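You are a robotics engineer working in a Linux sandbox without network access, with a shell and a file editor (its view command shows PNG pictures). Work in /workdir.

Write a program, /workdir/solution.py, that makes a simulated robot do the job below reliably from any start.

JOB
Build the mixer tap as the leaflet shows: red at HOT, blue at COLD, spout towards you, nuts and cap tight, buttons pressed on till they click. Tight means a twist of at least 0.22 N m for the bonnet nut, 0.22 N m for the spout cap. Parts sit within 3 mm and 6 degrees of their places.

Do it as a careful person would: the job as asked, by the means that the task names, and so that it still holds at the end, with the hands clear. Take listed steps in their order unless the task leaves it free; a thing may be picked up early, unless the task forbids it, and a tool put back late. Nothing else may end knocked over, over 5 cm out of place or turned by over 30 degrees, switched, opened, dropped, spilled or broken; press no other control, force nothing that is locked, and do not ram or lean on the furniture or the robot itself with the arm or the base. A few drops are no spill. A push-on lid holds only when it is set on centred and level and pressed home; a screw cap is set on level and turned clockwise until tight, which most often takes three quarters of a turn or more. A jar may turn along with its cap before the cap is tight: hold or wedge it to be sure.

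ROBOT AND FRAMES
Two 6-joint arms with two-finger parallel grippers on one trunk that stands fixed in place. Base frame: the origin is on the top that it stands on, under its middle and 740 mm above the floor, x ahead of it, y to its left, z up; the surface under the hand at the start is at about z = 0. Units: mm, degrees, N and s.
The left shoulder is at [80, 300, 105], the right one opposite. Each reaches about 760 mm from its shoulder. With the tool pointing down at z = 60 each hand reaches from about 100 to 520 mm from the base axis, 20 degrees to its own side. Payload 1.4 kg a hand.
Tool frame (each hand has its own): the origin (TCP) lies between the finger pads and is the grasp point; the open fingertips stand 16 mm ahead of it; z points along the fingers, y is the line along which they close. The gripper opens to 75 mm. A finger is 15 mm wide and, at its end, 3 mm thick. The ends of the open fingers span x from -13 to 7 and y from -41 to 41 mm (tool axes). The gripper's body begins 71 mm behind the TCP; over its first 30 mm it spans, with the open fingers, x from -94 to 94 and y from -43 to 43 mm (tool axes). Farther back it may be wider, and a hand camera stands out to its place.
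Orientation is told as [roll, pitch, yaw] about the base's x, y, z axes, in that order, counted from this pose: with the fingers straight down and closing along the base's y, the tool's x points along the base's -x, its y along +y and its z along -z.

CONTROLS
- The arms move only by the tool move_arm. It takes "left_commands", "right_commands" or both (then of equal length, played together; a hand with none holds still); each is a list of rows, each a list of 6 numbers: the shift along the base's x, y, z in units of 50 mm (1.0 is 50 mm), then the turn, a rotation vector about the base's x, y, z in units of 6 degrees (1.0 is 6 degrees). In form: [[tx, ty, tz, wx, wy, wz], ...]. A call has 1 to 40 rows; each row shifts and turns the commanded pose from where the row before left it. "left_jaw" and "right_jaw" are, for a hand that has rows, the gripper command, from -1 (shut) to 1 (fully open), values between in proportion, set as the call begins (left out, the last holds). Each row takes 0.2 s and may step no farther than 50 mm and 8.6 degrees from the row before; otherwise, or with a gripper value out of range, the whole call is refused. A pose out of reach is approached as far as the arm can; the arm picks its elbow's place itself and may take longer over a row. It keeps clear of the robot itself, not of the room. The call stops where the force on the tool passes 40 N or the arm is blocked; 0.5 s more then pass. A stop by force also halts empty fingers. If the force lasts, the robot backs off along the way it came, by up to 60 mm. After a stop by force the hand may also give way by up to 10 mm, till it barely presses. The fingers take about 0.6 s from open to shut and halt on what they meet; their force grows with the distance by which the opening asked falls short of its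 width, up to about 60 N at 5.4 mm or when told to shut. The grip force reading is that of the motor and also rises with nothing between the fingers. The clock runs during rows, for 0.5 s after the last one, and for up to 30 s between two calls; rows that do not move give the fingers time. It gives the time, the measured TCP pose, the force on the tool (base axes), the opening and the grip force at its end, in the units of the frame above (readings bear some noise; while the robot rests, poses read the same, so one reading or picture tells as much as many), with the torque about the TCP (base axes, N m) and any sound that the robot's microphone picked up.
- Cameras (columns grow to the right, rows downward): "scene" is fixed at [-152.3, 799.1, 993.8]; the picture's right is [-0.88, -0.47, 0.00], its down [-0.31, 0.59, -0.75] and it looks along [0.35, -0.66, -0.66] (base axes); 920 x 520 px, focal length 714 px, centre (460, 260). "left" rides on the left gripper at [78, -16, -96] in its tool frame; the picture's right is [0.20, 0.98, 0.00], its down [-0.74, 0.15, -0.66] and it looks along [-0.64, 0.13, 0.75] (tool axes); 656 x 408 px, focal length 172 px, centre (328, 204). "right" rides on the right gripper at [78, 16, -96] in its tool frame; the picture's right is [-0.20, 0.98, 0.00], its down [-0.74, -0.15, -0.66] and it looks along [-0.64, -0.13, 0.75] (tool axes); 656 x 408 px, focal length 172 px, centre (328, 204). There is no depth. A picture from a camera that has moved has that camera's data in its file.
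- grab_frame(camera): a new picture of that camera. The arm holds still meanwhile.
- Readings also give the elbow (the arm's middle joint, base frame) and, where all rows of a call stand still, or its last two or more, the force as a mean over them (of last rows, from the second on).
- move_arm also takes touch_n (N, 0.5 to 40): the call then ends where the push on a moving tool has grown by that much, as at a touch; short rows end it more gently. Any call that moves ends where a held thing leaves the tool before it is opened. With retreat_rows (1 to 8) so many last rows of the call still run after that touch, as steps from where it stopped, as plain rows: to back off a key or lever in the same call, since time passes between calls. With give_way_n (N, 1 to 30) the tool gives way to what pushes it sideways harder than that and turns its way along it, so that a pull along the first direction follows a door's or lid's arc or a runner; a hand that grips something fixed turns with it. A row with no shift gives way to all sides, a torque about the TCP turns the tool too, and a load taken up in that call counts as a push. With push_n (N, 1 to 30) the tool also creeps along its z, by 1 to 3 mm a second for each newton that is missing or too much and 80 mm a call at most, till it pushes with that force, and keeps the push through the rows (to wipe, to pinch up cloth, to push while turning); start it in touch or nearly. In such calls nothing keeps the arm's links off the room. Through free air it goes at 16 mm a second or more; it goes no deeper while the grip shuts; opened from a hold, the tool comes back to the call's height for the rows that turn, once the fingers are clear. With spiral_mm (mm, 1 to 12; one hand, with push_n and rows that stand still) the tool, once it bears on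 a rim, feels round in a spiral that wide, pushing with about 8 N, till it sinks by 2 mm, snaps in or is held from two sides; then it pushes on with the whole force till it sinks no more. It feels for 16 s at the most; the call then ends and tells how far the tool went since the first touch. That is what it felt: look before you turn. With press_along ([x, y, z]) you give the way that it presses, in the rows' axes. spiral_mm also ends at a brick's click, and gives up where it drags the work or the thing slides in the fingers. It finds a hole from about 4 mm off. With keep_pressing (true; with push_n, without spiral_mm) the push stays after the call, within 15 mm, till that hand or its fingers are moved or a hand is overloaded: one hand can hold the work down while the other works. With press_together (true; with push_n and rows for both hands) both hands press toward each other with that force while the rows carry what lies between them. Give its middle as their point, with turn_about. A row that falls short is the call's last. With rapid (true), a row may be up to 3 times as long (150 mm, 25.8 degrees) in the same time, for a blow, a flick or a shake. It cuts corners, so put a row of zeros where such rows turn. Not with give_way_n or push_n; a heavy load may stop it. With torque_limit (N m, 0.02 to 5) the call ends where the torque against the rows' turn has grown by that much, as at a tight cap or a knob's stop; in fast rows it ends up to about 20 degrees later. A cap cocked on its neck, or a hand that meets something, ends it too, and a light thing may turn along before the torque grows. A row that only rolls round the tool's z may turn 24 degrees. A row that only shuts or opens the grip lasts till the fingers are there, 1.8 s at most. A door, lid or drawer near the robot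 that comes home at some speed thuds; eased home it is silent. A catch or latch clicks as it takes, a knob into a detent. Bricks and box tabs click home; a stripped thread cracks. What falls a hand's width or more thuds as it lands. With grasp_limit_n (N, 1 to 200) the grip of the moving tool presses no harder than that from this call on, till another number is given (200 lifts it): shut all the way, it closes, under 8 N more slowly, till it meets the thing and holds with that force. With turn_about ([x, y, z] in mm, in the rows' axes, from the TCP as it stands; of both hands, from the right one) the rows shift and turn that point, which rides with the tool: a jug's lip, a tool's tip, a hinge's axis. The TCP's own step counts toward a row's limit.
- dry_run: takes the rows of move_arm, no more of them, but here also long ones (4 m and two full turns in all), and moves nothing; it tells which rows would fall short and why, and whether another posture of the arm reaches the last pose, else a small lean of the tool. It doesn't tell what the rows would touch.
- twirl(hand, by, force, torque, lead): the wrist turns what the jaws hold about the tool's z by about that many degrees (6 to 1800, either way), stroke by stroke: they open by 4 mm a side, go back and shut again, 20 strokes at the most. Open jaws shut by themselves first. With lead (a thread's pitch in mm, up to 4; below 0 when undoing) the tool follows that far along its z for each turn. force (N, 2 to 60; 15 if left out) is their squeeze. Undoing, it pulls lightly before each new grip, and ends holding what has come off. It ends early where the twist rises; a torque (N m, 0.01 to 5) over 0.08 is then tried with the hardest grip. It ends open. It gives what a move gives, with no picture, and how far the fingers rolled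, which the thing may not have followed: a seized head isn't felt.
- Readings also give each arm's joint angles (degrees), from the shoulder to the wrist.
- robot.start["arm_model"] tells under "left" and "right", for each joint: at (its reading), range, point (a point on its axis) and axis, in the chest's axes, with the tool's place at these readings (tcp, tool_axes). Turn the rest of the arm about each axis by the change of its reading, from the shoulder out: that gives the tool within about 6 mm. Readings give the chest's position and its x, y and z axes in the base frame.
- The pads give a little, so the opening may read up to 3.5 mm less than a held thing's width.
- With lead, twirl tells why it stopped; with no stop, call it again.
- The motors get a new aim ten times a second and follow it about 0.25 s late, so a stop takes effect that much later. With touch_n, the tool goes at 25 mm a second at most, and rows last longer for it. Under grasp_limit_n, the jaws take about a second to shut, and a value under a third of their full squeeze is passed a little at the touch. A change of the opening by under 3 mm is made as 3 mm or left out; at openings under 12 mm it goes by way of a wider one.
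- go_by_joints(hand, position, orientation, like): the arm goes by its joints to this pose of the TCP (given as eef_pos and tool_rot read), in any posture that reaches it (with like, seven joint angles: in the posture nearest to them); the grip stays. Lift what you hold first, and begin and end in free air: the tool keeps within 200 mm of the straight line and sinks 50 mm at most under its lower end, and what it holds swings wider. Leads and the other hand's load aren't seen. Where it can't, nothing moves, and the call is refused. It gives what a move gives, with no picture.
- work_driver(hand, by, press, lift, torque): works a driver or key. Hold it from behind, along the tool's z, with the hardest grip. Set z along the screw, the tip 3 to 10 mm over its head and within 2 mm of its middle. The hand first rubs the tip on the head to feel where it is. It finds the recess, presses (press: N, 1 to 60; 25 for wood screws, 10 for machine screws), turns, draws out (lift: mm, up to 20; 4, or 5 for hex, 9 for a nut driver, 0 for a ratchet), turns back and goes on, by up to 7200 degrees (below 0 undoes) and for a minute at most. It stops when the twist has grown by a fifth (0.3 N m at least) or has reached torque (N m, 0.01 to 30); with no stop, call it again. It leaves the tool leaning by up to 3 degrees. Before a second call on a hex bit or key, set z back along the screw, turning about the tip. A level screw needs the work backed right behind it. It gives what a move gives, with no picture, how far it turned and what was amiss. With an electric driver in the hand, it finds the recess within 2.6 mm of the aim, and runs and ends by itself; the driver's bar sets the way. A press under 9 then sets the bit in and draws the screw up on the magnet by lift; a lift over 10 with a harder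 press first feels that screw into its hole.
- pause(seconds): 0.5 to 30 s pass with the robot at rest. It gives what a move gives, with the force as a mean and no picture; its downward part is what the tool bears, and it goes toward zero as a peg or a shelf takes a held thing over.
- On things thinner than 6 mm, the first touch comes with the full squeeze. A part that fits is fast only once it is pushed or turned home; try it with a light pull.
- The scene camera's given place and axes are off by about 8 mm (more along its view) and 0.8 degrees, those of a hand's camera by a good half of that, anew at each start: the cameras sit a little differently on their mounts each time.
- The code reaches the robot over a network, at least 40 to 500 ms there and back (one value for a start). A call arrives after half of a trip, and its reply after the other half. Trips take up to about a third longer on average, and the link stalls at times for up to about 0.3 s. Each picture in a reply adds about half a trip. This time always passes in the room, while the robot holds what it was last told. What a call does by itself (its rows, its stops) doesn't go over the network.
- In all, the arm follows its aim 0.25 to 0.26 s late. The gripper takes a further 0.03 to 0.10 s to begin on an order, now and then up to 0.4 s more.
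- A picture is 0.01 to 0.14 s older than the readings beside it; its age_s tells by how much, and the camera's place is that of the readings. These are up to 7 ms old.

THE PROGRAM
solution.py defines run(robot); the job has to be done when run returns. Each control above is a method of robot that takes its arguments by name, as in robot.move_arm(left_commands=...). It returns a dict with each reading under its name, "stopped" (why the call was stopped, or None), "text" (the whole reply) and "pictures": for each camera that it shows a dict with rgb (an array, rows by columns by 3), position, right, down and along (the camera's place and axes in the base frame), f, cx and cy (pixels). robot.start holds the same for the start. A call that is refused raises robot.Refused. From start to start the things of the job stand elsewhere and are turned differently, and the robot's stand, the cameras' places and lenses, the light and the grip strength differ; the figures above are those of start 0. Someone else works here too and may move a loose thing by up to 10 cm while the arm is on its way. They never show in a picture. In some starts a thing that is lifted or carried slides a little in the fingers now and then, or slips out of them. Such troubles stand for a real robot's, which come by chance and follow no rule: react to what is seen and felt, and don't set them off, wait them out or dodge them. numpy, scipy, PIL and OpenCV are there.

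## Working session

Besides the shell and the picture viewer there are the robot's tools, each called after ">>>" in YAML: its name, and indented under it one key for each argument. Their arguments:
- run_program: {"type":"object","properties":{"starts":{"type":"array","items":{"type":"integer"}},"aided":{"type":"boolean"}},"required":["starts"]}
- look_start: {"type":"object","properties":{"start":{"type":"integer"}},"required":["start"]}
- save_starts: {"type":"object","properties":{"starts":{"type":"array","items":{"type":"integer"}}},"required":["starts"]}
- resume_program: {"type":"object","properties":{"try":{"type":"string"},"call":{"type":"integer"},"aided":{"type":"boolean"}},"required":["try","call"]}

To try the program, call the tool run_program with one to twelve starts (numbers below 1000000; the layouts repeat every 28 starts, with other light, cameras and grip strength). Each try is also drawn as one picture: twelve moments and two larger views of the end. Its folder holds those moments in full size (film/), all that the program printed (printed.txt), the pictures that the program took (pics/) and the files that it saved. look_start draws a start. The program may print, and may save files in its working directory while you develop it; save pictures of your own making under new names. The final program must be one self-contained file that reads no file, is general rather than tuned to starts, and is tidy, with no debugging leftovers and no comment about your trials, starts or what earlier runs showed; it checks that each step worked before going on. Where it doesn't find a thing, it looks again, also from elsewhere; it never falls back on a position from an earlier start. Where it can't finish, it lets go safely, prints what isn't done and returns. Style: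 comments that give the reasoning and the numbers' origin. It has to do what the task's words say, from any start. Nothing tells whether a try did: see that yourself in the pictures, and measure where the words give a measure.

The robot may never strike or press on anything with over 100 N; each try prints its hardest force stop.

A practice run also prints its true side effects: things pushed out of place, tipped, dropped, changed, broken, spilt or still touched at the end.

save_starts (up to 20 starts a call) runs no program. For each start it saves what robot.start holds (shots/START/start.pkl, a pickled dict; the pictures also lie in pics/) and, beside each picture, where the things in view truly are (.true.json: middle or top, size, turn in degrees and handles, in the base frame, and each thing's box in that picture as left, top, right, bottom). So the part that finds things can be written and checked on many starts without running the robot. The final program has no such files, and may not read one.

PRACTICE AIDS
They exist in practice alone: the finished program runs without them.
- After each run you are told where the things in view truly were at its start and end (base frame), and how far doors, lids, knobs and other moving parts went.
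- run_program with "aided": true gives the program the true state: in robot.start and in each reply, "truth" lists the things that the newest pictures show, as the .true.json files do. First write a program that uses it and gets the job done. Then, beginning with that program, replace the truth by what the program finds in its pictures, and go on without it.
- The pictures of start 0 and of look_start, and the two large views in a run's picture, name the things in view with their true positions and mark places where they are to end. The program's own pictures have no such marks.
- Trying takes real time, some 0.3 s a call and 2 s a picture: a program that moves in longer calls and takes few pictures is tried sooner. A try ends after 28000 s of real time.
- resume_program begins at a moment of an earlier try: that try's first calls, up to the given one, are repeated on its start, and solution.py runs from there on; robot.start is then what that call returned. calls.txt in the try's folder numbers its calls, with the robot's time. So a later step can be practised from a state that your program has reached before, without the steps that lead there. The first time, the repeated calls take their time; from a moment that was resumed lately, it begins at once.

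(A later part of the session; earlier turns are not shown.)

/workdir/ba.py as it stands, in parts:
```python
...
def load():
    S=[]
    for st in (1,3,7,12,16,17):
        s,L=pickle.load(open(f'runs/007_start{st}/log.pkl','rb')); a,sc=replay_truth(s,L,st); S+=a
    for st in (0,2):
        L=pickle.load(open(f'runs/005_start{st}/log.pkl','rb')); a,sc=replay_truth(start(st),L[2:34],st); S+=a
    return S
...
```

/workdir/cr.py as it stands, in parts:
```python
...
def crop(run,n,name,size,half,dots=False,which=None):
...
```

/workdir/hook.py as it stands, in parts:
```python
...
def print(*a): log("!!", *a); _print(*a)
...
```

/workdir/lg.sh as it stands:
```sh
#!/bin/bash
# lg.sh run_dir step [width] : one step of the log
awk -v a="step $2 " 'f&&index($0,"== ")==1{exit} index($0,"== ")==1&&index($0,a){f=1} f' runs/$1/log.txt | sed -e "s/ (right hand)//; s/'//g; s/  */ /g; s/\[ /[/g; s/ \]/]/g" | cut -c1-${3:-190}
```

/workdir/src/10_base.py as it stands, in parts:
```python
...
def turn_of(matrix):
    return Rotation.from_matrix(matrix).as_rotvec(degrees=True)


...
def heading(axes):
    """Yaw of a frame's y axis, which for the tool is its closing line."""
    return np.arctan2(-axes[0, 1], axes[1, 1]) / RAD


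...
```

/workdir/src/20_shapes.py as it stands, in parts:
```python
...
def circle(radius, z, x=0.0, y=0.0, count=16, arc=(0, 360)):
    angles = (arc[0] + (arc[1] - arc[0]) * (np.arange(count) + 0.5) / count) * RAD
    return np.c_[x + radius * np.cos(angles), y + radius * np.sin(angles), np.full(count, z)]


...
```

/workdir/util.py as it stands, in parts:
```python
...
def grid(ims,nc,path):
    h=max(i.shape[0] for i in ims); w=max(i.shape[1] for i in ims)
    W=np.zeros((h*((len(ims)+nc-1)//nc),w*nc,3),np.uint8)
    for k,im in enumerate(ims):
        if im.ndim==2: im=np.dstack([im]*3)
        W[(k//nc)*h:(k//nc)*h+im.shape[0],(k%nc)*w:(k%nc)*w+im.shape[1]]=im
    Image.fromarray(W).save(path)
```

```bash
cd /workdir && grep -h "heard" runs/011_start*/log.txt | sed 's/stops so far.*N//' | cut -c1-200; echo; for s in 1 3 12; do grep -E "press" runs/011_start$s/log.txt | grep -v settle | cut -c1-150 | grep -E "push_n|touch_n"; done; ./lg.sh 011_start17 16 200 | grep -v settle | sed 's/stops so far.*N//'
```

```text
  1083 #549 r mount/press 8 {'push_n': 20} tcp [ -0.9  98.2 135. ] F [-0.5  1.  20.1] w 0.0 g 0.0 heard: snap
  1117 #569 r insert/touch 6 {'touch_n': 8} tcp [  0.  -99.3 125.3] F [-0.9 -0.8 -3.2] w 18.7 g 34.1 foot [ -0.4 -99.7 108.5] heard: snap stopped in row 6 (right hand): TOUCH
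  860 #513 r press/touch 6 {'touch_n': 4} tcp [ -1.3  98.8 136.8] F [-1.8 -1.2 -1.5] w 0.0 g 43.8 heard: snap stopped in row 5 (right hand): TOUCH
  909 #552 r insert/feel_in 3 {'push_n': 10, 'spiral_mm': 3, 'press_along': [0, 0, -1]} tcp [ -0.4 -99.1 124.7] F [ 0.4 -0.2  4.3] w 18.9 g 33.5 foot [  0.3 -99.5 107.9] the right tool went since the 
  882 #462 r mount/press 8 {'push_n': 20} tcp [ -2.3  98.5 134.2] F [-0.4 -0.5 19.4] w 0.0 g 0.1 heard: snap
  927 #492 r press/touch 6 {'touch_n': 4} tcp [ -1.8 -99.8 136.7] F [1.1 0.1 2.9] w 0.0 g 0.1 heard: snap  stopped in row 5 (right hand): TOUCH
  900 #457 r insert/touch 6 {'touch_n': 8} tcp [ -0.2 100.5 126.1] F [-0.2  1.2 -0.9] w 18.8 g 36.6 foot [  0.4 100.4 108.2] heard: snap stopped in row 6 (right hand): TOUCH
  969 #504 r insert/feel_in 3 {'push_n': 10, 'spiral_mm': 3, 'press_along': [0, 0, -1]} tcp [  1.  -99.4 125.3] F [1.5 1.  3.8] w 19.0 g 38.5 foot [  0.9 -99.7 108.2] the right tool went since the fir

  331 #196 r insert/feel_in 3 {'push_n': 10, 'spiral_mm': 3, 'press_along': [0, 0, -1]} tcp [-7.5 94.1 97.1] F [1.1 1.5 7.2] w 9.0 g 39.0 foot [  1.9 
  659 #345 r insert/feel_in 3 {'push_n': 10, 'spiral_mm': 3, 'press_along': [0, 0, -1]} tcp [  0.7 -99.1  85.5] F [ 1.9 -1.5 11.7] w 37.1 g 33.6 foot 
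  1053 #527 r insert/feel_in 3 {'push_n': 10, 'spiral_mm': 3, 'press_along': [0, 0, -1]} tcp [ -1.7  99.1 130.4] F [-1.9 -1.7  6. ] w 18.7 g 34.9 foot
  1081 #548 r press/touch 6 {'touch_n': 4} tcp [ -0.7  98.6 137.7] F [0.1 1.  4.1] w 0.0 g 0.1 stopped in row 4 (right hand): TOUCH
  1083 #549 r mount/press 8 {'push_n': 20} tcp [ -0.9  98.2 135. ] F [-0.5  1.  20.1] w 0.0 g 0.0 heard: snap
  1087 #551 r press/touch 6 {'touch_n': 4} tcp [  1.9 100.7 137.1] F [-1.7 -2.1 -1.4] w 0.0 g 0.2 stopped in row 4 (right hand): TOUCH
  1089 #552 r mount/press 8 {'push_n': 30} tcp [  0.9  99.4 130.2] F [-0.1  0.7 28. ] w 0.0 g 0.1
  1131 #578 r press/touch 6 {'touch_n': 4} tcp [ -1.6 -99.4 136.8] F [-1.2 -0.6  0.9] w 0.0 g 0.1 stopped in row 4 (right hand): TOUCH
  1133 #579 r mount/press 8 {'push_n': 20} tcp [ -2.1 -99.3 135.2] F [ 0.5  0.8 20.8] w 0.0 g 0.1
  1137 #581 r press/touch 6 {'touch_n': 4} tcp [  0.5 -99.6 136.7] F [-1.4  0.8  0.2] w 0.0 g 0.0 stopped in row 4 (right hand): TOUCH
  1139 #582 r mount/press 8 {'push_n': 30} tcp [  -1.1 -100.2  130.6] F [ 1.4  0.3 30.4] w 0.0 g 0.0
  914 #466 r press/touch 6 {'touch_n': 4} tcp [  0.4  99.6 136.5] F [-0.7 -1.4 -1.3] w 0.0 g 0.0 stopped in row 4 (right hand): TOUCH
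  916 #467 r mount/press 8 {'push_n': 20} tcp [ -0.6  99.9 134.3] F [-0.8 -0.1 18.8] w 0.0 g 0.0
  920 #469 r press/touch 6 {'touch_n': 4} tcp [  0.5 100.  136.3] F [-1.1 -1.5  1.2] w 0.0 g 0.1 stopped in row 4 (right hand): TOUCH
  922 #470 r mount/press 8 {'push_n': 30} tcp [ -0.4  98.5 128.9] F [ 1.2  0.  28.4] w 0.0 g 0.1
  969 #504 r insert/feel_in 3 {'push_n': 10, 'spiral_mm': 3, 'press_along': [0, 0, -1]} tcp [  1.  -99.4 125.3] F [1.5 1.  3.8] w 19.0 g 38.5 foot [  
  980 #511 r press/touch 6 {'touch_n': 4} tcp [ -1.  -99.7 136.1] F [-2.4  0.4  0.2] w 0.0 g 0.1 stopped in row 4 (right hand): TOUCH
  982 #512 r mount/press 8 {'push_n': 20} tcp [ -1.3 -99.4 134.6] F [-0.5 -1.3 20.3] w 0.0 g 0.0
  986 #514 r press/touch 6 {'touch_n': 4} tcp [ -0.8 -99.1 136.1] F [-2.1 -0.5  1.1] w 0.0 g 0.0 stopped in row 4 (right hand): TOUCH
  988 #515 r mount/press 8 {'push_n': 30} tcp [ -2.5 -99.9 129.7] F [ 1.1  0.2 31.5] w 0.0 g 0.0
  1057 #550 r insert/feel_in 3 {'push_n': 10, 'spiral_mm': 3, 'press_along': [0, 0, -1]} tcp [ -7.5  -3.7 126.3] F [ 0.2 -0.9  6.9] w 13.7 g 39.6 foot
  860 #513 r press/touch 6 {'touch_n': 4} tcp [ -1.3  98.8 136.8] F [-1.8 -1.2 -1.5] w 0.0 g 43.8 heard: snap stopped in row 5 (right hand): TOUCH
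  862 #514 r mount/press 8 {'push_n': 20} tcp [ -1.7  98.4 134.3] F [-0.4  0.7 18.4] w 0.0 g 43.6
  865 #516 r press/touch 5 {'touch_n': 4} tcp [ -1.6  98.3 136.5] F [-0.3 -0.2  3.6] w 0.0 g 43.6 stopped in row 4 (right hand): TOUCH
  868 #517 r mount/press 8 {'push_n': 30} tcp [ -3.2  97.6 128.9] F [ 0.7  0.3 29.6] w 0.0 g 44.0
  909 #552 r insert/feel_in 3 {'push_n': 10, 'spiral_mm': 3, 'press_along': [0, 0, -1]} tcp [ -0.4 -99.1 124.7] F [ 0.4 -0.2  4.3] w 18.9 g 33.5 foot 
  918 #559 r press/touch 6 {'touch_n': 4} tcp [  -1.3 -100.6  136.2] F [-0.9 -1.   1.3] w 0.0 g 0.0 stopped in row 4 (right hand): TOUCH
  920 #560 r mount/press 8 {'push_n': 20} tcp [  -1.6 -100.5  134.6] F [ 1.1  0.2 19.6] w 0.0 g 0.1
  924 #562 r press/touch 6 {'touch_n': 4} tcp [  -0.7 -100.5  136.2] F [-1.1  0.   0.1] w 0.0 g 0.1 stopped in row 4 (right hand): TOUCH
  926 #563 r mount/press 8 {'push_n': 30} tcp [  -2.5 -101.   130.1] F [ 1.8 -0.2 30.5] w 0.0 g 0.1
  985 #598 r insert/feel_in 3 {'push_n': 10, 'spiral_mm': 3, 'press_along': [0, 0, -1]} tcp [ -9.2  -7.5 142.2] F [-0.2  0.8  9.8] w 13.8 g 35.6 foot 
  1014 #612 r insert/feel_in 3 {'push_n': 10, 'spiral_mm': 3, 'press_along': [0, 0, -1]} tcp [ -8.8  -6.9 141.1] F [1.  1.8 6.7] w 13.8 g 35.3 foot [ 
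  1044 #626 r insert/feel_in 3 {'push_n': 10, 'spiral_mm': 3, 'press_along': [0, 0, -1]} tcp [ -6.5  -5.2 126.1] F [0.2 0.4 6.2] w 13.8 g 35.4 foot [ 
== spout 0.0 step 16 call 549 real 1445s
 PLAN right spout [460.2 -385.2 7.6] [15.5 0. 7.8 -10.3]
 1016 #550 r take/travel 17 {right_jaw: 0.68} tcp [139.2 -194.3 63.] F [2.8 0.3 0.2] w 62.8 g 0.2 
 LOOK 201 mount/take spout sup 0.75 at [139.2 -194.2 7.6] tilt [0. 0.] hd 17.8 sw 0.07 
 1019 #552 r mount/take 6 tcp [135.8 -193.2 33.4] F [-0.4 -1.1 2.6] w 62.8 g 0.0 
 LOOK 202 mount/take spout sup 0.78 at [139.2 -194.2 7.6] tilt [0. 0.] hd 17.8 sw 0.07 
 1025 #557 r mount/take 5 {grasp_limit_n: 200, right_jaw: -1.0} tcp [140.2 -194.5 27.6] F [0.2 -0.4 1.2] w 39.8 g 54.3 
 1026 #558 r mount/take 4 tcp [143.9 -195.1 39.5] F [-0.4 -0.6 -1.6] w 39.8 g 53.6 foot [145.1 -195. 18.9] 
 LOOK 203 mount/take spout sup 0.83 at [143.4 -195.6 20.8] tilt [-1.4 -0.4] hd 18.4 sw 0.08 inhand [0.5 -0.2 19.] 0.6 
 1030 #560 r insert/travel 16 tcp [5.8 1.3 135.6] F [-1.4 0.9 -2.1] w 39.4 g 52.3 foot [5.3 1.1 116.6] 
 LOOK 204 insert/align spout sup 0.47 at [5.5 2.2 117.2] tilt [-1.5 -0.2] hd 0.4 sw 0.08 inhand [1.6 -0.2 18.] 1.3 {spout cap: 0.29}
 LOOK 205 insert/align spout sup 0.46 at [2.2 0.6 112.8] tilt [-0.7 -0.] hd -0.6 sw 0.08 inhand [1.7 -0.3 18.] 1.4 {spout cap: 0.34}
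 LOOK 206 insert/align spout sup 0.52 at [1.4 0.6 112.7] tilt [-0.5 -0.] hd -0.5 sw 0.08 inhand [1.8 -0.3 17.9] 1.4 {spout cap: 0.3}
 1040 #570 r insert/touch 6 {touch_n: 8} tcp [3. 0.7 130.3] F [-1.8 0.6 1.9] w 39.4 g 51.5 foot [0.9 0.8 112.4]  stopped in row 3: TOUCH
 LOOK 207 mount/insert spout sup 0.49 at [-0.1 0.7 112.5] tilt [-0.1 -0.3] hd -0.3 sw 0.08 inhand [1.8 -0.3 17.9] 1.4 {spout cap: 0.38}
 1042 #572 r mount/insert 3 tcp [2.2 0.3 130.5] F [-0.9 -0.5 -1.3] w 39.4 g 51.8 foot [-0.2 0.1 112.6] 
 LOOK 208 insert/align spout sup 0.48 at [0.3 0.2 112.4] tilt [0.4 0.4] hd -0.3 sw 0.08 inhand [1.8 -0.3 17.9] 1.4 {spout cap: 0.38}
 1044 #574 r insert/touch 6 {touch_n: 8} tcp [3.2 0.7 130.2] F [-2.6 -1.4 -0.8] w 39.4 g 51.4 foot [0.8 0.6 112.3]  stopped in row 3: TOUCH
 LOOK 209 mount/insert spout sup 0.47 at [0.3 -0. 112.4] tilt [0.3 0.3] hd -0.3 sw 0.08 inhand [1.8 -0.4 17.9] 1.4 {spout cap: 0.38}
 1056 #576 r insert/feel_in 3 {push_n: 10, spiral_mm: 3, press_along: [0, 0, -1]} tcp [1.4 -0.1 78.3] F [0.9 0.3 0.9] w 39.4 g 51.6 foot [-2.6 -0. 60.7] the right tool went since the first touch: [-1.
 LOOK 210 mount/insert spout sup 0.44 at [-2.5 0.5 60.5] tilt [5. -0.2] hd -0.5 sw 0.08 inhand [1.8 -0.4 17.9] 1.5 {spout cap: 0.18}
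 1058 #578 r insert/touch 12 {touch_n: 12} tcp [0.7 1.2 78.5] F [2. 0.1 4.2] w 39.4 g 51.5 foot [-2. 1.4 60.7]  stopped in row 9: TOUCH
 LOOK 211 mount/insert spout sup 0.48 at [-2.9 0.7 61.4] tilt [1.9 -0.7] hd -0.2 sw 0.08 inhand [2.4 -0.4 17.3] 1.1 {spout cap: 0.25}
 1061 #580 r mount/let_go 4 {right_jaw: 0.36} tcp [0.3 0.3 78.8] F [-1. 0.1 0.2] w 51.5 g 0.0 
 1063 #581 r mount/withdraw 7 tcp [1.8 -0.5 118.7] F [-0.4 0.5 -1.6] w 51.5 g 0.0 
 LOOK 212 do/mount spout sup 0.73 at [-1.7 0.4 58.7] tilt [1.7 -1.] hd 1.1 sw 0.07 {spout cap: 0.33}
```

```bash
cd /workdir && ./lg.sh 011_start12 5 210 | grep -v settle | head -42; ./lg.sh 011_start1 1 200 | grep -E "LOOK|CAND|!!" | head -30
```

```text
== cold cartridge -100.0 step 5 call 183 real 284s
 PLAN right cold cartridge [297.1 199.4 5.7] [24.7 30. 60. 0.]
 241 #184 r take/travel 17 {right_jaw: -0.15} tcp [-24.4 388.3 93.1] F [1.6 3.1 0.2] w 31.8 g 0.0
 LOOK 71 mount/take cold cartridge sup 0.71 at [-20.1 391. 5.7] tilt [0. 0.] hd 0.1 sw 0.24 
 243 #186 r mount/take 6 tcp [-23.9 385.6 55.7] F [1.8 2.4 0.3] w 31.8 g 0.0
 LOOK 72 mount/take cold cartridge sup 0.57 at [-20.1 391. 5.7] tilt [0. 0.] hd 0.1 sw 0.24 
 250 #191 r mount/take 5 {grasp_limit_n: 40, right_jaw: -1.0} tcp [-24.1 383.9 55.7] F [1.7 1.2 0.] w 9.0 g 34.2
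 251 #192 r mount/take 4 tcp [-24. 383.4 67.8] F [0.5 -0.7 -0.8] w 9.0 g 33.5 foot [-22.3 386.2 12.7]
 LOOK 73 mount/take cold cartridge sup 0.15 at [-22.7 385. 13.] tilt [0.2 0.9] hd 0.1 sw 0.24 inhand [24.4 0. 49.5] -30.4 {cold cartridge: 0.15}
 257 #194 r insert/travel 26 tcp [-3.3 -101.7 140.5] F [1.3 -0.3 1.] w 9.0 g 33.4 foot [0.5 -101.9 85.5]
 LOOK 74 insert/align cold cartridge sup 0.49 at [4.5 -102.9 90.2] tilt [3.8 0.1] hd -60.5 sw 0.24 inhand [19.8 -0.2 47.] -34.1 
 LOOK 75 insert/align cold cartridge sup 0.52 at [-0.7 -100.1 77.2] tilt [0.2 -0.1] hd -60.0 sw 0.24 inhand [19.6 -0.2 47.1] -34.2 
 LOOK 76 insert/align cold cartridge sup 0.54 at [-1.1 -99.2 76.7] tilt [0.4 -0.1] hd -59.7 sw 0.24 inhand [19.8 -0.2 47.] -34.5 
 266 #203 r insert/touch 6 {touch_n: 8} tcp [-10.5 -100.3 121.] F [-1.8 -0.1 2.7] w 9.0 g 33.5 foot [-0.1 -100.5 71.1] stopped in row 6: TOUCH
 LOOK 77 mount/insert cold cartridge sup 0.64 at [-0.2 -99.8 71.3] tilt [-0.2 -0.1] hd -59.8 sw 0.24 inhand [19.7 -0.2 47.1] -34.5 
 268 #205 r insert/touch 8 {touch_n: 12} tcp [-10.7 -99.4 121.] F [-3. 0.9 3.] w 9.0 g 34.0 foot [-0. -99.5 71.1] stopped in row 3: TOUCH
 LOOK 78 mount/insert cold cartridge sup 0.62 at [0.1 -99.6 71.2] tilt [-0.4 -0.1] hd -59.8 sw 0.24 inhand [19.6 -0.2 47.2] -34.4 
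!! Trouble: the cold cartridge sticks on its post.
 272 #207 r set_down/travel 18 tcp [-85.8 193.3 60.1] F [0.3 -0.1 -0.5] w 9.0 g 34.1 foot [-75.3 193. 10.]
 LOOK 79 recover/set_down cold cartridge sup 0.8 at [-70.2 193. 11.4] tilt [-2.4 -0.] hd -60.1 sw 0.24 inhand [15. -0.3 48.7] -31.9 {base plate: 0.1}
 274 #209 r set_down/touch 6 {touch_n: 6} tcp [-90.9 189.7 49.] F [-0.6 0. 2.1] w 9.0 g 34.4 foot [-77.6 189.4 -0.2] stopped in row 6: TOUCH
 276 #210 r set_down/let_go 4 {right_jaw: -0.47} tcp [-91. 189.8 49.1] F [-0.7 -0.2 -0.4] w 20.0 g 0.1
 278 #211 r set_down/withdraw 6 tcp [-92.5 189.1 85.9] F [0.3 -0.2 -0.6] w 20.0 g 0.1
 LOOK 80 recover/set_down cold cartridge sup 0.72 at [-78.6 189.6 -0.1] tilt [0. 0.] hd -59.9 sw 0.22 
 PLAN right cold cartridge [236.6 -1.5 -0.1] [7.4 0. 60. 0.]
 282 #213 r take/travel 15 {right_jaw: -0.15} tcp [-76.7 190.8 91.9] F [0.2 -0.2 1.2] w 32.0 g 0.0
 LOOK 81 mount/take cold cartridge sup 0.76 at [-79.2 189.7 -0.] tilt [0. 0.] hd -59.9 sw 0.20 
 284 #215 r mount/take 7 tcp [-78.8 189. 53.4] F [-0.2 -1. 0.5] w 32.0 g 0.1
 LOOK 82 mount/take cold cartridge sup 0.76 at [-79.3 189.8 -0.] tilt [0. 0.] hd -59.9 sw 0.19 
 289 #219 r mount/take 5 {grasp_limit_n: 40, right_jaw: -1.0} tcp [-79.3 190.2 50.7] F [-0.7 -1.7 -0.5] w 8.6 g 40.0
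 290 #220 r mount/take 4 tcp [-79. 191. 65.2] F [-0.2 0.3 -0.4] w 8.6 g 40.2 foot [-79. 190.9 14.2]
 LOOK 83 mount/take cold cartridge sup 0.91 at [-79.5 191. 13.5] tilt [0.5 0.5] hd -59.7 sw 0.18 inhand [-0.1 -0.4 51.2] -0.4 
 295 #222 r insert/travel 18 tcp [-1.9 -101.1 136.5] F [2.5 0.7 1.3] w 8.6 g 40.3 foot [-1.5 -101.6 85.3]
 LOOK 84 insert/align cold cartridge sup 0.91 at [-2.2 -101.2 85.1] tilt [0.3 -0.1] hd -119.7 sw 0.18 inhand [0. -0.4 51.2] -0.6 
 LOOK 85 insert/align cold cartridge sup 0.93 at [-0.3 -100. 77.] tilt [-0. -0.1] hd -119.7 sw 0.18 inhand [0.1 -0.4 51.2] -0.6 
 300 #227 r insert/touch 6 {touch_n: 8} tcp [0.2 -98.7 118.7] F [-0.6 -0.6 -0.5] w 8.6 g 39.4 foot [0.6 -99.2 67.5]
 LOOK 86 mount/insert cold cartridge sup 0.87 at [0.7 -99.2 67.9] tilt [-0. -0.] hd -119.6 sw 0.19 inhand [0.1 -0.4 51.1] -0.6 
 302 #229 r insert/touch 7 {touch_n: 12} tcp [-0.1 -99.4 98.7] F [-0.2 -1.3 1.4] w 8.6 g 40.4 foot [0.6 -100.1 47.6] stopped in row 7: TOUCH
 LOOK 87 mount/insert cold cartridge sup 0.72 at [-0.9 -99.8 47.7] tilt [-0.7 0.2] hd -119.5 sw 0.19 inhand [1.7 -0.4 51.2] -0.3 
 304 #231 r mount/let_go 4 {right_jaw: -0.47} tcp [0.2 -99.2 99.1] F [-0.1 -0.1 -0.1] w 19.7 g 0.1
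 306 #232 r mount/withdraw 6 tcp [-0.2 -99.7 138.7] F [-1.3 0.3 -1.2] w 19.7 g 0.0
 LOOK 88 do/mount cold cartridge sup 0.88 at [-0.9 -99.9 49.4] tilt [-0.7 0.2] hd -119.5 sw 0.19 
 LOOK 29 mount/take deck cover sup 0.9 at [-8.2 208.7 -0.4] tilt [0. 0.] hd 98.0 sw 0.28 
 LOOK 30 mount/take deck cover sup 0.88 at [-8.2 208.7 -0.4] tilt [0. 0.] hd 98.0 sw 0.28 {cold cartridge: 0.26}
!! Trouble: the cold cartridge is not where it was.
 LOOK 31 do/seek deck cover sup 0.88 at [-8.2 208.7 -0.4] tilt [0. 0.] hd 98.0 sw 0.27 
 LOOK 32 do/seek deck cover sup 0.82 at [-8.2 208.7 -0.5] tilt [0. 0.] hd 98.0 sw 0.27 
 CAND [cold cartridge] 0 2 [(1.04, 0.43, [312.0, 218.0]), (0.21, 0.14, [359.0, -50.0]), (0.22, 0.1, [513.0, -0.0])]
 CAND [cold cartridge] 6 2 [(1.07, 0.54, [308.0, 217.0]), (0.27, 0.1, [345.0, -26.0]), (0.21, 0.1, [509.0, 16.0])]
 LOOK 33 mount/take deck cover sup 0.85 at [-8.2 208.7 -0.4] tilt [0. 0.] hd 97.9 sw 0.27 {cold cartridge: 0.34}
 LOOK 34 mount/take deck cover sup 0.85 at [-8.1 208.7 -0.4] tilt [0. 0.] hd 97.9 sw 0.27 {cold cartridge: 0.19}
!! Trouble: the cold cartridge is not where it was.
 LOOK 35 do/seek deck cover sup 0.84 at [-8.1 208.7 -0.4] tilt [0. 0.] hd 97.9 sw 0.26 
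 LOOK 36 do/seek deck cover sup 0.77 at [-8.1 208.7 -0.4] tilt [0. 0.] hd 97.9 sw 0.26 
 CAND [cold cartridge] 0 2 [(1.07, 0.46, [312.0, 218.0]), (0.22, 0.15, [359.0, -50.0]), (0.23, 0.13, [354.0, -42.0])]
 CAND [cold cartridge] 6 2 [(1.09, 0.55, [308.0, 217.0]), (0.18, 0.14, [247.0, 227.0]), (0.27, 0.1, [346.0, -26.0])]
 LOOK 37 mount/take deck cover sup 0.89 at [-8.1 208.7 -0.4] tilt [0. 0.] hd 97.9 sw 0.26 {cold cartridge: 0.29}
 LOOK 38 mount/take deck cover sup 0.87 at [-8.1 208.7 -0.4] tilt [0. 0.] hd 97.9 sw 0.26 {cold cartridge: 0.3}
 LOOK 39 mount/take deck cover sup 0.78 at [-7.6 209.4 11.] tilt [-0.1 0.5] hd 97.8 sw 0.26 inhand [-0.4 -0.2 20.2] 0.3 {cold cartridge: 0.33}
 LOOK 40 insert/align deck cover sup 0.8 at [-1.8 0.1 117.8] tilt [0.1 -0.] hd 179.5 sw 0.26 inhand [-0.4 -0.2 20.2] 0.3 
 LOOK 41 insert/align deck cover sup 0.82 at [-0.4 0.6 112.5] tilt [-0.3 -0.] hd 179.9 sw 0.26 inhand [-0.4 -0.3 20.2] 0.3 
 LOOK 42 insert/align deck cover sup 0.83 at [0. 1. 111.8] tilt [-0. -0.4] hd 179.9 sw 0.26 inhand [-0.4 -0.3 20.2] 0.3 
 LOOK 43 mount/insert deck cover sup 0.82 at [0.3 0.2 102.8] tilt [-0. 0.1] hd 179.6 sw 0.26 inhand [-0.4 -0.3 20.1] 0.3 
 LOOK 44 insert/align deck cover sup 0.82 at [0.6 0.7 80.6] tilt [0. 0.1] hd 179.6 sw 0.26 inhand [-0.4 -0.3 20.1] 0.2 
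 LOOK 45 insert/align deck cover sup 0.83 at [0.5 0.5 76.5] tilt [-0. 0.1] hd 179.8 sw 0.26 inhand [-0.4 -0.3 20.] 0.2 
 LOOK 46 insert/align deck cover sup 0.85 at [0.4 0.6 76.5] tilt [-0. 0.2] hd 179.9 sw 0.26 inhand [-0.4 -0.3 20.] 0.2 
 LOOK 47 mount/insert deck cover sup 0.85 at [0. 0.3 67.3] tilt [0. -0.1] hd 179.7 sw 0.26 inhand [-0.4 -0.3 20.] 0.2 
 LOOK 48 mount/insert deck cover sup 0.79 at [-0.4 -0.2 34.9] tilt [0. -0.1] hd 179.7 sw 0.26 inhand [-0.4 -0.3 19.9] 0.1 
 LOOK 49 do/mount deck cover sup 0.83 at [-0.4 0.6 35.6] tilt [-1. 0.5] hd 179.7 sw 0.26 
```

```bash
cd /workdir && export OMP_NUM_THREADS=1 && cat fit2.py dev.py util.py; python3 - <<'E'
import pickle,glob,numpy as np
for s in (1,3,12,17):
    L=[]
    for f in glob.glob(f'runs/011_start{s}/ov/*.pkl'):
        d=pickle.load(open(f,'rb'))
        for t in d['things']:
            if t[0]=='spout cap' and t[4] is not None and len(t[4])>30: L.append((round(np.linalg.norm(t[1]-d['eye'])),int(f.split('/')[-1][:-4]),round(t[5],2),t[1].round(1).tolist()))
    print(s,sorted(L)[:6])
E
```

```text
# fit2.py runs(comma) write? names... : refits F() values from close-up ov pickles, each sighting free in x,y
from dev import *
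import re,sys
runs=sys.argv[1].split(','); write=sys.argv[2]=='1'; names=sys.argv[3:]
S=[]
for run in runs:
    last={}
    for f in sorted(glob.glob(f'runs/{run}/ov/*.pkl'),key=lambda f:int(f.split('/')[-1][:-4]))[15:]:
        d=pickle.load(open(f,'rb')); v=None
        for t in d['things']:
            if t[0] in names and t[4] is not None and not t[3] and t[1][2]<16 and np.linalg.norm(t[1]-d['eye'])<210 and t[5]>.3:
                k=(t[0],tuple(np.round(t[1][:2]/20)))
                if k in last and np.linalg.norm(last[k]-d['eye'])<8: continue
                last[k]=d['eye']; v=v or view_of(d); p=t[1].copy(); p[2]=KINDS[t[0]].stands
                S.append([v,t[0],p,t[2],t[4],[(o[0],o[1],o[2]) for o in d['things'] if o is not t and o[0] in SHAPES and np.linalg.norm(o[1]-p)<200],d['tool'],d['opening'],1 if d.get('hand','right')=='right' else -1])
src=open('src/25_parts.py').read(); vals=[]
def sub(m): vals.append(float(m.group(1))); return f'GG[{len(vals)-1}]'
code=compile(re.sub(r'\bF\(([-0-9.]+)\)',sub,src),'parts','exec'); g=np.array(vals); g0=g.copy()
def shapes(g): d=dict(globals(),GG=g); exec(code,d); return d['SHAPES']
eye0=np.array([150.,40,200]); dep=None
for reach in (3,2.5,2,1.5,1.5):
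    B=shapes(g); D={i:shapes(g+np.eye(len(g))[i]*(1e-3 if abs(g[i]%1-.4995)>.001 else -1e-3)) for i in (range(len(g)) if dep is None else sum(dep.values(),[]))}
    dep=dep or {n:[i for i in D if B[n].edges(eye0).shape!=D[i][n].edges(eye0).shape or np.abs(B[n].edges(eye0)-D[i][n].edges(eye0)).max()>0] for n in names}
    H=np.eye(len(g))*2; b=np.zeros(len(g)); upd=[]; res={}
    for s in S:
        v,n,p,R,old,oth,tool,op,side=s; eye=(v.eye-p)@R; m=B[n].edges(eye); P=m[:,:3]@R.T+p; ok=v.inside(P)
        for sh,q,Q in [(B[n],p,R),(hand_shape(side,round(op)),*tool)]+[(B[o[0]],o[1],o[2]) for o in oth]:
            for so in sh.solids: ok&=~so.hides((P-q)@Q,(v.eye-q)@Q,np.full(len(m),-.6 if sh is B[n] else .7))
        if n in PROPS: ok&=m[:,2]>11
        if ok.sum()<12: continue
        P=P[ok]; uv,nn=v.normals(P,m[ok,3:6]@R.T); off,tr=v.nearest_edges(uv,nn,reach); pl=v.pulls(P,nn); J=np.zeros((len(P),2+len(g))); J[:,:2]=pl[:,:2]
        for i in dep[n]:
            m2=D[i][n].edges(eye)
            if m2.shape==m.shape: J[:,2+i]=(((m2[ok,:3]-m[ok,:3])@R.T)*pl[:,:3]).sum(1)/1e-3
        w=tr/(1+(off/(.3*reach))**2); A=(J.T*w)@J; c=(J.T*w)@off; A[:2,:2]+=np.eye(2)*5; K=np.linalg.inv(A[:2,:2])
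        H+=A[2:,2:]-A[2:,:2]@K@A[:2,2:]; b+=c[2:]-A[2:,:2]@K@c[:2]; upd.append((s,K,A[:2,2:],c[:2])); res.setdefault(n,[]).append(np.mean((np.abs(off)<.5)&(tr>.3)))
    x=np.linalg.solve(H,b); g=g+x
    for s,K,A,c in upd: s[2]=s[2]+np.r_[K@(c-A@x),0]
for n in res: print(n,len(res[n]),round(np.mean(res[n]),2),' '.join(f'{g0[i]:.1f}>{g[i]:.2f}' for i in dep[n]))
it=iter(g)
if write: open('src/25_parts.py','w').write(re.sub(r'\bF\(([-0-9.]+)\)',lambda m:f'F({next(it):.1f})',src))
ims=[]; B=shapes(g)
for n in names:
  for s in sorted([s for s in S if s[1]==n],key=lambda s:np.linalg.norm(s[2]-s[0].eye))[:6:3]:
    v,n,p,R=s[:4]; m=B[n].edges((v.eye-p)@R); ok=np.ones(len(m),bool)
    for so in B[n].solids: ok&=~so.hides(m[:,:3],(v.eye-p)@R,np.full(len(m),-.6))
    uv=v.project(m[ok,:3]@R.T+p); c=(uv.min(0)+uv.max(0))/2; size=265; k=size/(1.15*np.ptp(uv,axis=0).max()+8)
    M=np.array([[-k,0,size/2+k*c[0]],[0,-k,size/2+k*c[1]]]); im=(255*(cv2.warpAffine(v.rgb,M,(size,size),flags=cv2.INTER_CUBIC)/255)**.7).astype(np.uint8)
    for q in uv@M[:,:2].T+M[:,2]: cv2.circle(im,tuple(np.round(q*8).astype(int)),9,(0,255,0),-1,cv2.LINE_AA,3)
    ims.append(im)
grid(ims,6,'v/a.png')
from util import *
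import glob,time
F=lambda x:x
for f in sorted(glob.glob('/workdir/src/[0-9]*.py')): exec(compile(open(f).read(),f,'exec'))
def overlay(view,sc=2,box=None,dots=True):
    im=cv2.resize(view.rgb,None,fx=sc,fy=sc,interpolation=cv2.INTER_CUBIC); im=(255*(im/255)**0.75).astype(np.uint8)
    for th,m in view.sight.items():
        if not dots: break
        _,uv,n=Scene.drawn(th,m,view); off,tr=view.nearest_edges(uv,n,1.5)
        for (u,w),ok in zip((uv+.5)*sc-.5,(np.abs(off)<.9)&(tr>.3)):
            cv2.circle(im,(int(round(u*8)),int(round(w*8))),6,(0,255,0) if ok else (255,0,255),-1,cv2.LINE_AA,3)
    if box is not None:
        u,w,a,b=box; im=np.pad(im,((400,400),(400,400),(0,0))); u=int(np.clip(u*sc,0,656*sc))+400; w=int(np.clip(w*sc,0,408*sc))+400; im=im[w-b:w+b,u-a:u+a]
    return np.ascontiguousarray(im[::-1,::-1])
class _FH:
    lens=(np.zeros(3),np.eye(3)); q=None; opening=75
    class chain:
        inverse=staticmethod(lambda *a:(None,))
def view_of(d):
    A=d['axes']; v=View(_FH,dict(rgb=d['rgb'],f=d['focal'],cx=d['centre'][0]+.5,cy=d['centre'][1]+.5,position=d['eye'],right=A[:,0],down=A[:,1],along=A[:,2]))
    v.eye,v.axes=d['eye'],A; return v
import numpy as np, json, pickle, cv2
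from PIL import Image
np.set_printoptions(suppress=True,precision=1,linewidth=200)
def ray(p,u,v):
    d=np.array(p['along'])+np.array(p['right'])*(u-p['cx'])/p['f']+np.array(p['down'])*(v-p['cy'])/p['f']
    return np.array(p['position'],float),d
def onz(p,u,v,z=0):
    o,d=ray(p,u,v); return o+d*(z-o[2])/d[2]
def proj(p,X):
    X=np.asarray(X,float)-np.array(p['position'])
    z=X@np.array(p['along'])
    return np.stack([p['cx']+p['f']*(X@np.array(p['right']))/z,p['cy']+p['f']*(X@np.array(p['down']))/z],-1)
def ortho(p,x0,x1,y0,y1,z=0,s=1.0):
    xs=np.arange(x1,x0,-1/s); ys=np.arange(y1,y0,-1/s)
    X,Y=np.meshgrid(xs,ys,indexing='ij')
    uv=proj(p,np.stack([X,Y,np.full_like(X,z)],-1)).astype(np.float32)
    return cv2.remap(np.ascontiguousarray(p['rgb']),uv[...,0],uv[...,1],cv2.INTER_CUBIC)
def start(i): return pickle.load(open(f'/workdir/shots/{i}/start.pkl','rb'))
def loadpic(path):
    p=json.load(open(path[:-4]+'.json')); p['rgb']=np.array(Image.open(path).convert('RGB')); return p
def grid(ims,nc,path):
    h=max(i.shape[0] for i in ims); w=max(i.shape[1] for i in ims)
    W=np.zeros((h*((len(ims)+nc-1)//nc),w*nc,3),np.uint8)
    for k,im in enumerate(ims):
        if im.ndim==2: im=np.dstack([im]*3)
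        W[(k//nc)*h:(k//nc)*h+im.shape[0],(k%nc)*w:(k%nc)*w+im.shape[1]]=im
    Image.fromarray(W).save(path)
1 [(189, 217, np.float64(0.4), [205.3, -421.9, -0.9]), (195, 216, np.float64(0.41), [205.3, -421.7, -0.8]), (196, 218, np.float64(0.51), [205.3, -421.9, -1.0]), (226, 155, np.float64(0.7), [205.3, -421.6, -0.6]), (235, 128, np.float64(0.71), [205.2, -421.6, -0.6]), (235, 129, np.float64(0.71), [205.2, -421.5, -0.6])]
3 [(209, 196, np.float64(0.19), [137.9, -388.3, -0.2]), (473, 137, np.float64(0.33), [137.8, -388.3, -0.1]), (477, 138, np.float64(0.36), [137.8, -388.3, -0.1]), (493, 151, np.float64(0.41), [137.8, -388.3, -0.1]), (497, 152, np.float64(0.39), [137.8, -388.3, -0.1])]
12 [(198, 222, np.float64(0.25), [251.2, -417.0, -1.0]), (206, 221, np.float64(0.4), [251.2, -417.0, -0.9]), (217, 125, np.float64(0.68), [251.1, -416.8, -0.7]), (220, 77, np.float64(0.67), [250.9, -416.7, -0.5]), (220, 78, np.float64(0.67), [250.9, -416.7, -0.6]), (220, 151, np.float64(0.76), [251.2, -416.8, -0.7])]
17 [(118, 176, np.float64(0.3), [156.0, -311.4, -0.5]), (129, 177, np.float64(0.32), [156.0, -311.5, -0.5]), (134, 175, np.float64(0.33), [156.0, -311.4, -0.5]), (144, 167, np.float64(0.36), [155.9, -311.3, -0.5]), (151, 193, np.float64(0.27), [156.1, -311.5, -0.6]), (153, 168, np.float64(0.31), [155.9, -311.3, -0.5])]
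```

```bash
cd /workdir && export OMP_NUM_THREADS=1 && python3 - <<'E'
from cr import *
ims=[crop('011_start17',n,'spout cap',260,38,d) for n,d in ((176,0),(176,1),(167,0))]+[crop('011_start1',217,'spout cap',260,38,1),crop('011_start12',222,'spout cap',260,38,1),crop('011_start3',196,'spout cap',260,38,1)]
ims+=[crop('011_start17',n,'spout',260,50,d) for n,d in ((202,1),(203,1),(206,0),(206,1),(211,1),(212,1))]
grid(ims,6,'v/a.png')
E
```

```text
(no output)
```

View /workdir/v/a.png

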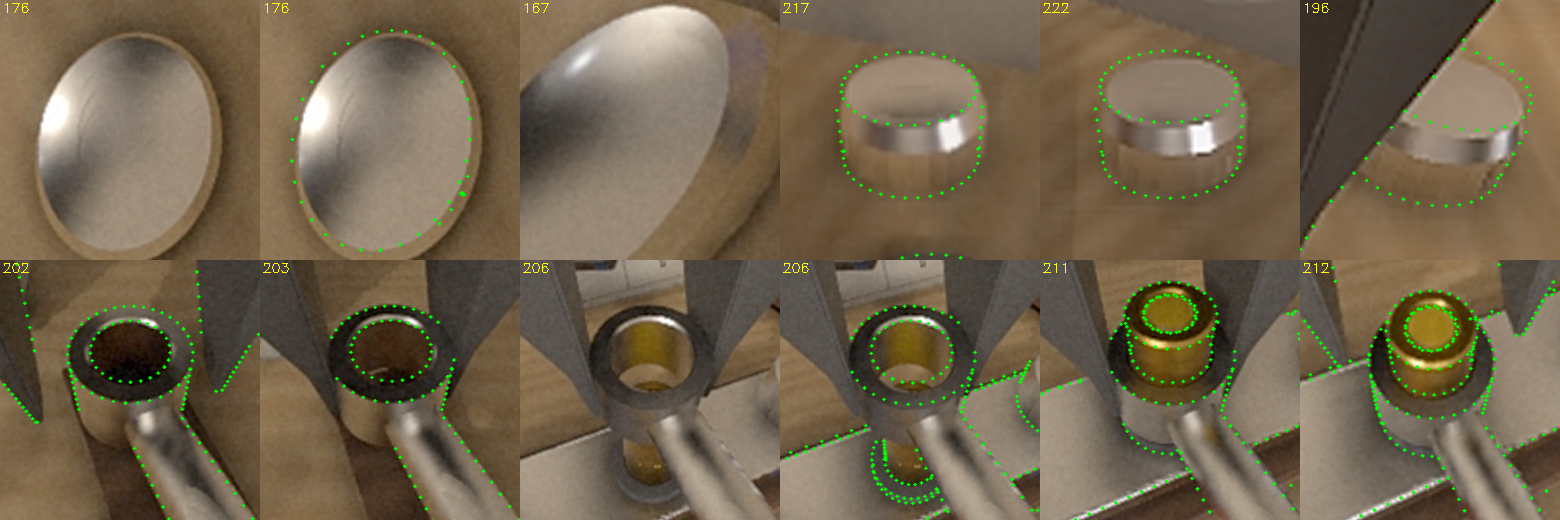

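```bash
cd /workdir && export OMP_NUM_THREADS=1 && python3 - <<'E'
from cr import *
def full(run,n):
    d=pickle.load(open(f'/workdir/runs/{run}/ov/{n}.pkl','rb')); im=cv2.resize(d['rgb'],None,fx=2,fy=2,interpolation=cv2.INTER_CUBIC)
    for t in d['things']:
        if t[0]=='spout' and t[4] is not None:
            l=(t[4][:,:3]@t[2].T+t[1]-d['eye'])@d['axes']
            for q in (l[:,:2]/l[:,2:]*d['focal']+d['centre']+.5)*2-.5: cv2.circle(im,tuple(np.round(q*8).astype(int)),8,(0,255,0),-1,cv2.LINE_AA,3)
    return np.ascontiguousarray(im[::-1,::-1][200:,400:920])
grid([full('011_start17',n) for n in (201,206,212)],3,'v/a.png')
E
```

```text
(no output)
```

View /workdir/v/a.png

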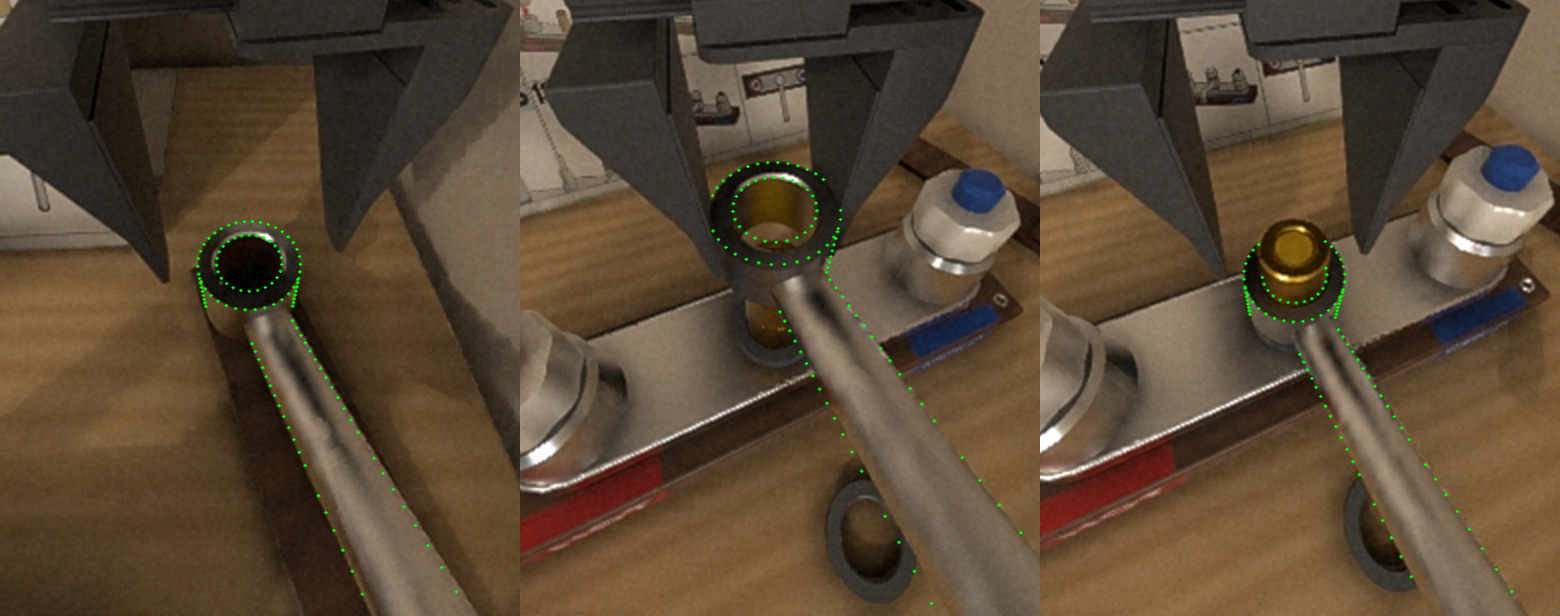

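```bash
cd /workdir && export OMP_NUM_THREADS=1 && python3 - <<'E'
from dev import *
for s in (1,3,12,17):
    S=pickle.load(open(f'runs/011_start{s}/state15.pkl','rb')); b=S['things'][2]; print(s,b['p'],turn_of(b['R']).round(2), [ (S['things'][3+i]['p'].round(1).tolist(), round(heading(S['things'][3+i]['R']),1)) for i in (0,1,16)])
for s in (1,17):
    S=pickle.load(open(f'runs/011_start{s}/state17.pkl','rb')); b=S['things'][19]; print(s,b['p'],turn_of(b['R']).round(2))
import collections
P=collections.defaultdict(list)
for s in range(28):
    seen={}
    for f in glob.glob(f'shots/{s}/pics/*.true.json'):
        T=json.load(open(f)); T=T if isinstance(T,list) else T.get('things',T)
        for t in T:
            seen[(t['name'],tuple(t.get('middle',t.get('top',[0]))))]=t
    for (n,p),t in seen.items(): P[n].append(p)
for n,v in P.items():
    v=np.array(v,float); print(n,len(v),v.min(0),v.max(0))
E
ls runs/011_start17 | head -40; ./lg.sh 011_start1 16 200 | grep -v settle
```

```text
1 [ 321.3 -187.3    0. ] [-0.  -0.  -0.2] [([321.3, -187.0, 30.0], np.float64(-179.7)), ([320.7, -187.5, 34.9], np.float64(179.6)), ([491.0, -398.8, 7.5], np.float64(9.6))]
3 [ 320.4 -187.1    0. ] [-0.   0.   0.4] [([320.6, -186.8, 30.1], np.float64(-179.3)), ([320.0, -186.8, 34.4], np.float64(-179.4)), ([457.8, -381.0, 7.7], np.float64(-1.6))]
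12 [ 313.5 -191.8    0. ] [-0.   0.  -0.5] [([313.9, -191.9, 30.2], np.float64(179.5)), ([313.4, -191.9, 35.0], np.float64(179.2)), ([526.7, -427.5, 7.8], np.float64(-10.8))]
17 [ 322.1 -190.3    0. ] [-0.  -0.  -0.3] [([322.7, -190.8, 29.9], np.float64(179.8)), ([322.0, -190.2, 34.8], np.float64(179.6)), ([460.2, -385.1, 7.6], np.float64(17.8))]
1 [ 321.1 -186.9   59.7] [ 0.3 -1.5 -0.3]
17 [ 320.4 -189.9   58.7] [1.  1.7 1.1]
base plate 28 [0.] [0.]
deck cover 28 [0.] [0.]
valve seat 28 [0.] [0.]
bell cover 28 [0.] [0.]
tap knob 28 [0.] [0.]
bearing ring 28 [0.] [0.]
cold cartridge 26 [0.] [0.]
diverter 27 [0.] [0.]
spout 28 [0.] [0.]
bonnet nut 28 [0.] [0.]
hot button 28 [0.] [0.]
hot cartridge 26 [0.] [0.]
cold button 1 [0.] [0.]
calls.txt
film
film.png
ground.png
log.txt
ov
pics
printed.txt
solution.py
state0.pkl
state1.pkl
state10.pkl
state11.pkl
state12.pkl
state13.pkl
state14.pkl
state15.pkl
state16.pkl
state17.pkl
state2.pkl
state3.pkl
state4.pkl
state5.pkl
state6.pkl
state7.pkl
state8.pkl
state9.pkl
== spout 0.0 step 16 call 638 real 1745s
 PLAN right spout [491. -398.8 7.6] [22.7 15. 9.5 -0.2]
 1230 #639 r take/travel 18 {right_jaw: 0.68} tcp [166. -211.2 66.1] F [0.4 0.2 0.1] w 62.8 g 0.0
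 LOOK 225 mount/take spout sup 0.75 at [170.5 -210.8 7.6] tilt [0. 0.] hd 9.5 sw 0.09 
 1233 #641 r mount/take 6 tcp [166.9 -208.5 34.] F [-1.6 -0.2 4.4] w 62.8 g 0.1
 LOOK 226 mount/take spout sup 0.83 at [170.5 -210.8 7.6] tilt [0. 0.] hd 9.5 sw 0.09 
 1240 #646 r mount/take 5 {grasp_limit_n: 200, right_jaw: -1.0} tcp [168.2 -211. 28.7] F [-3.9 0.8 2.2] w 40.2 g 59.7
 1241 #647 r mount/take 4 tcp [170.9 -211.4 41.2] F [-0.9 0.4 -2.9] w 40.2 g 59.2 foot [173.9 -210.9 18.8]
 LOOK 227 mount/take spout sup 0.79 at [173. -211. 20.3] tilt [0.2 0.1] hd 9.8 sw 0.10 inhand [3. -0.1 21.4] -15.5 
 1246 #649 r insert/travel 17 tcp [-0.9 -0.2 138.3] F [1.8 0.5 -1.2] w 40.2 g 59.4 foot [1.9 -0.2 116.9]
 LOOK 228 insert/align spout sup 0.62 at [1.5 0.9 116.8] tilt [-0.3 -0.] hd 0.1 sw 0.09 inhand [2.5 -0.1 21.5] -15.1 
 LOOK 229 insert/align spout sup 0.66 at [0.3 -0.1 111.6] tilt [-0.1 0.1] hd -0.3 sw 0.09 inhand [2.5 -0.1 21.5] -15.0 
 1252 #654 r insert/touch 6 {touch_n: 8} tcp [-2.9 -0.6 122.2] F [1.6 1.3 -0.5] w 40.2 g 58.9 foot [0.3 -0.7 100.8]
 LOOK 230 mount/insert spout sup 0.68 at [0.3 -0.2 100.4] tilt [-0.1 -0.] hd -0.2 sw 0.09 inhand [2.6 -0.1 21.5] -15.0 
 1255 #656 r insert/touch 12 {touch_n: 12} tcp [-3.9 -0. 80.6] F [-0.9 -0.1 3.4] w 40.2 g 59.2 foot [-0.6 -0. 59.2] stopped in row 12: TOUCH
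 LOOK 231 mount/insert spout sup 0.61 at [-0.5 -0.2 59.3] tilt [-0.4 -0.2] hd -0.3 sw 0.09 inhand [2.6 -0.1 21.5] -15.1 {bell cover: 0.37, tap knob: 0.36}
 1258 #658 r mount/let_go 4 {right_jaw: 0.36} tcp [-2.9 0.3 80.9] F [-1. -0.2 -0.3] w 51.5 g 0.0
 1260 #659 r mount/withdraw 6 tcp [-2.9 0.9 116.3] F [0.1 -0.1 -1.2] w 51.5 g 0.1
 LOOK 232 do/mount spout sup 0.73 at [-0.2 0.4 59.7] tilt [-1.5 -0.3] hd -0.3 sw 0.09 
```

```bash
cd /workdir && export OMP_NUM_THREADS=1 && head -c 700 shots/3/pics/000_scene.true.json; echo; python3 - <<'E'
from dev import *
import collections
P=collections.defaultdict(list)
for s in range(28):
    seen={}
    for f in glob.glob(f'shots/{s}/pics/*.true.json'):
        T=json.load(open(f)); T=T if isinstance(T,list) else T.get('things',T)
        for t in T:
            k=[a for a in t if 'middle' in a or 'centre' in a or 'center' in a or a=='top' or a=='at']
            seen[(t['name'],tuple(t[k[0]]))]=t
    for (n,p),t in seen.items(): P[n].append(p)
for n,v in P.items():
    v=np.array(v,float); print(n,len(v),v.min(0),v.max(0))
E
```

```text
{"time_s": 0.0, "things": [{"name": "base plate", "centre": [339.0, 107.0, 17.0], "size": [256.0, 55.0, 5.0], "yaw": 0.0, "tilt": 0, "foot_top_z": [14.0, 19.0], "box": [385, 142, 469, 281]}, {"name": "deck cover", "centre": [282.0, 23.0, 8.0], "size": [260.0, 58.0, 16.0], "yaw": 5.0, "tilt": 0, "foot_top_z": [0.0, 16.0], "box": [423, 187, 499, 340]}, {"name": "valve seat", "centre": [175.0, -45.0, 5.0], "size": [19.0, 19.0, 10.0], "yaw": -88.0, "tilt": 0, "foot_top_z": [0.0, 10.0], "box": [469, 332, 482, 346]}, {"name": "hot cartridge", "centre": [213.0, 229.0, 39.0], "size": [19.0, 19.0, 65.0], "yaw": -96.0, "tilt": 0, "foot_top_z": [6.0, 71.0], "box": [315, 236, 332, 257]}, {"name": "bell 
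base plate 28 [307.  97.  17.] [360. 127.  17.]
deck cover 28 [245.   8.   8.] [361.  36.   8.]
valve seat 55 [ 112. -178.    5.] [248. -45.   5.]
bell cover 56 [ 409. -352.   17.] [ 465. -191.   17.]
tap knob 54 [334. 112.  12.] [602. 233.  12.]
bearing ring 56 [ 152. -393.    4.] [ 257. -163.    4.]
cold cartridge 26 [224. 185.  39.] [334. 235.  39.]
diverter 27 [176. 186.  21.] [285. 233.  21.]
spout 28 [ 364. -438.   40.] [ 482. -378.   40.]
bonnet nut 35 [ 409. -155.    7.] [469. -34.   7.]
hot button 28 [ 175. -270.    6.] [254. -69.   6.]
hot cartridge 26 [129. 181.  39.] [236. 241.  39.]
cold button 1 [ 225. -205.    6.] [ 225. -205.    6.]
```

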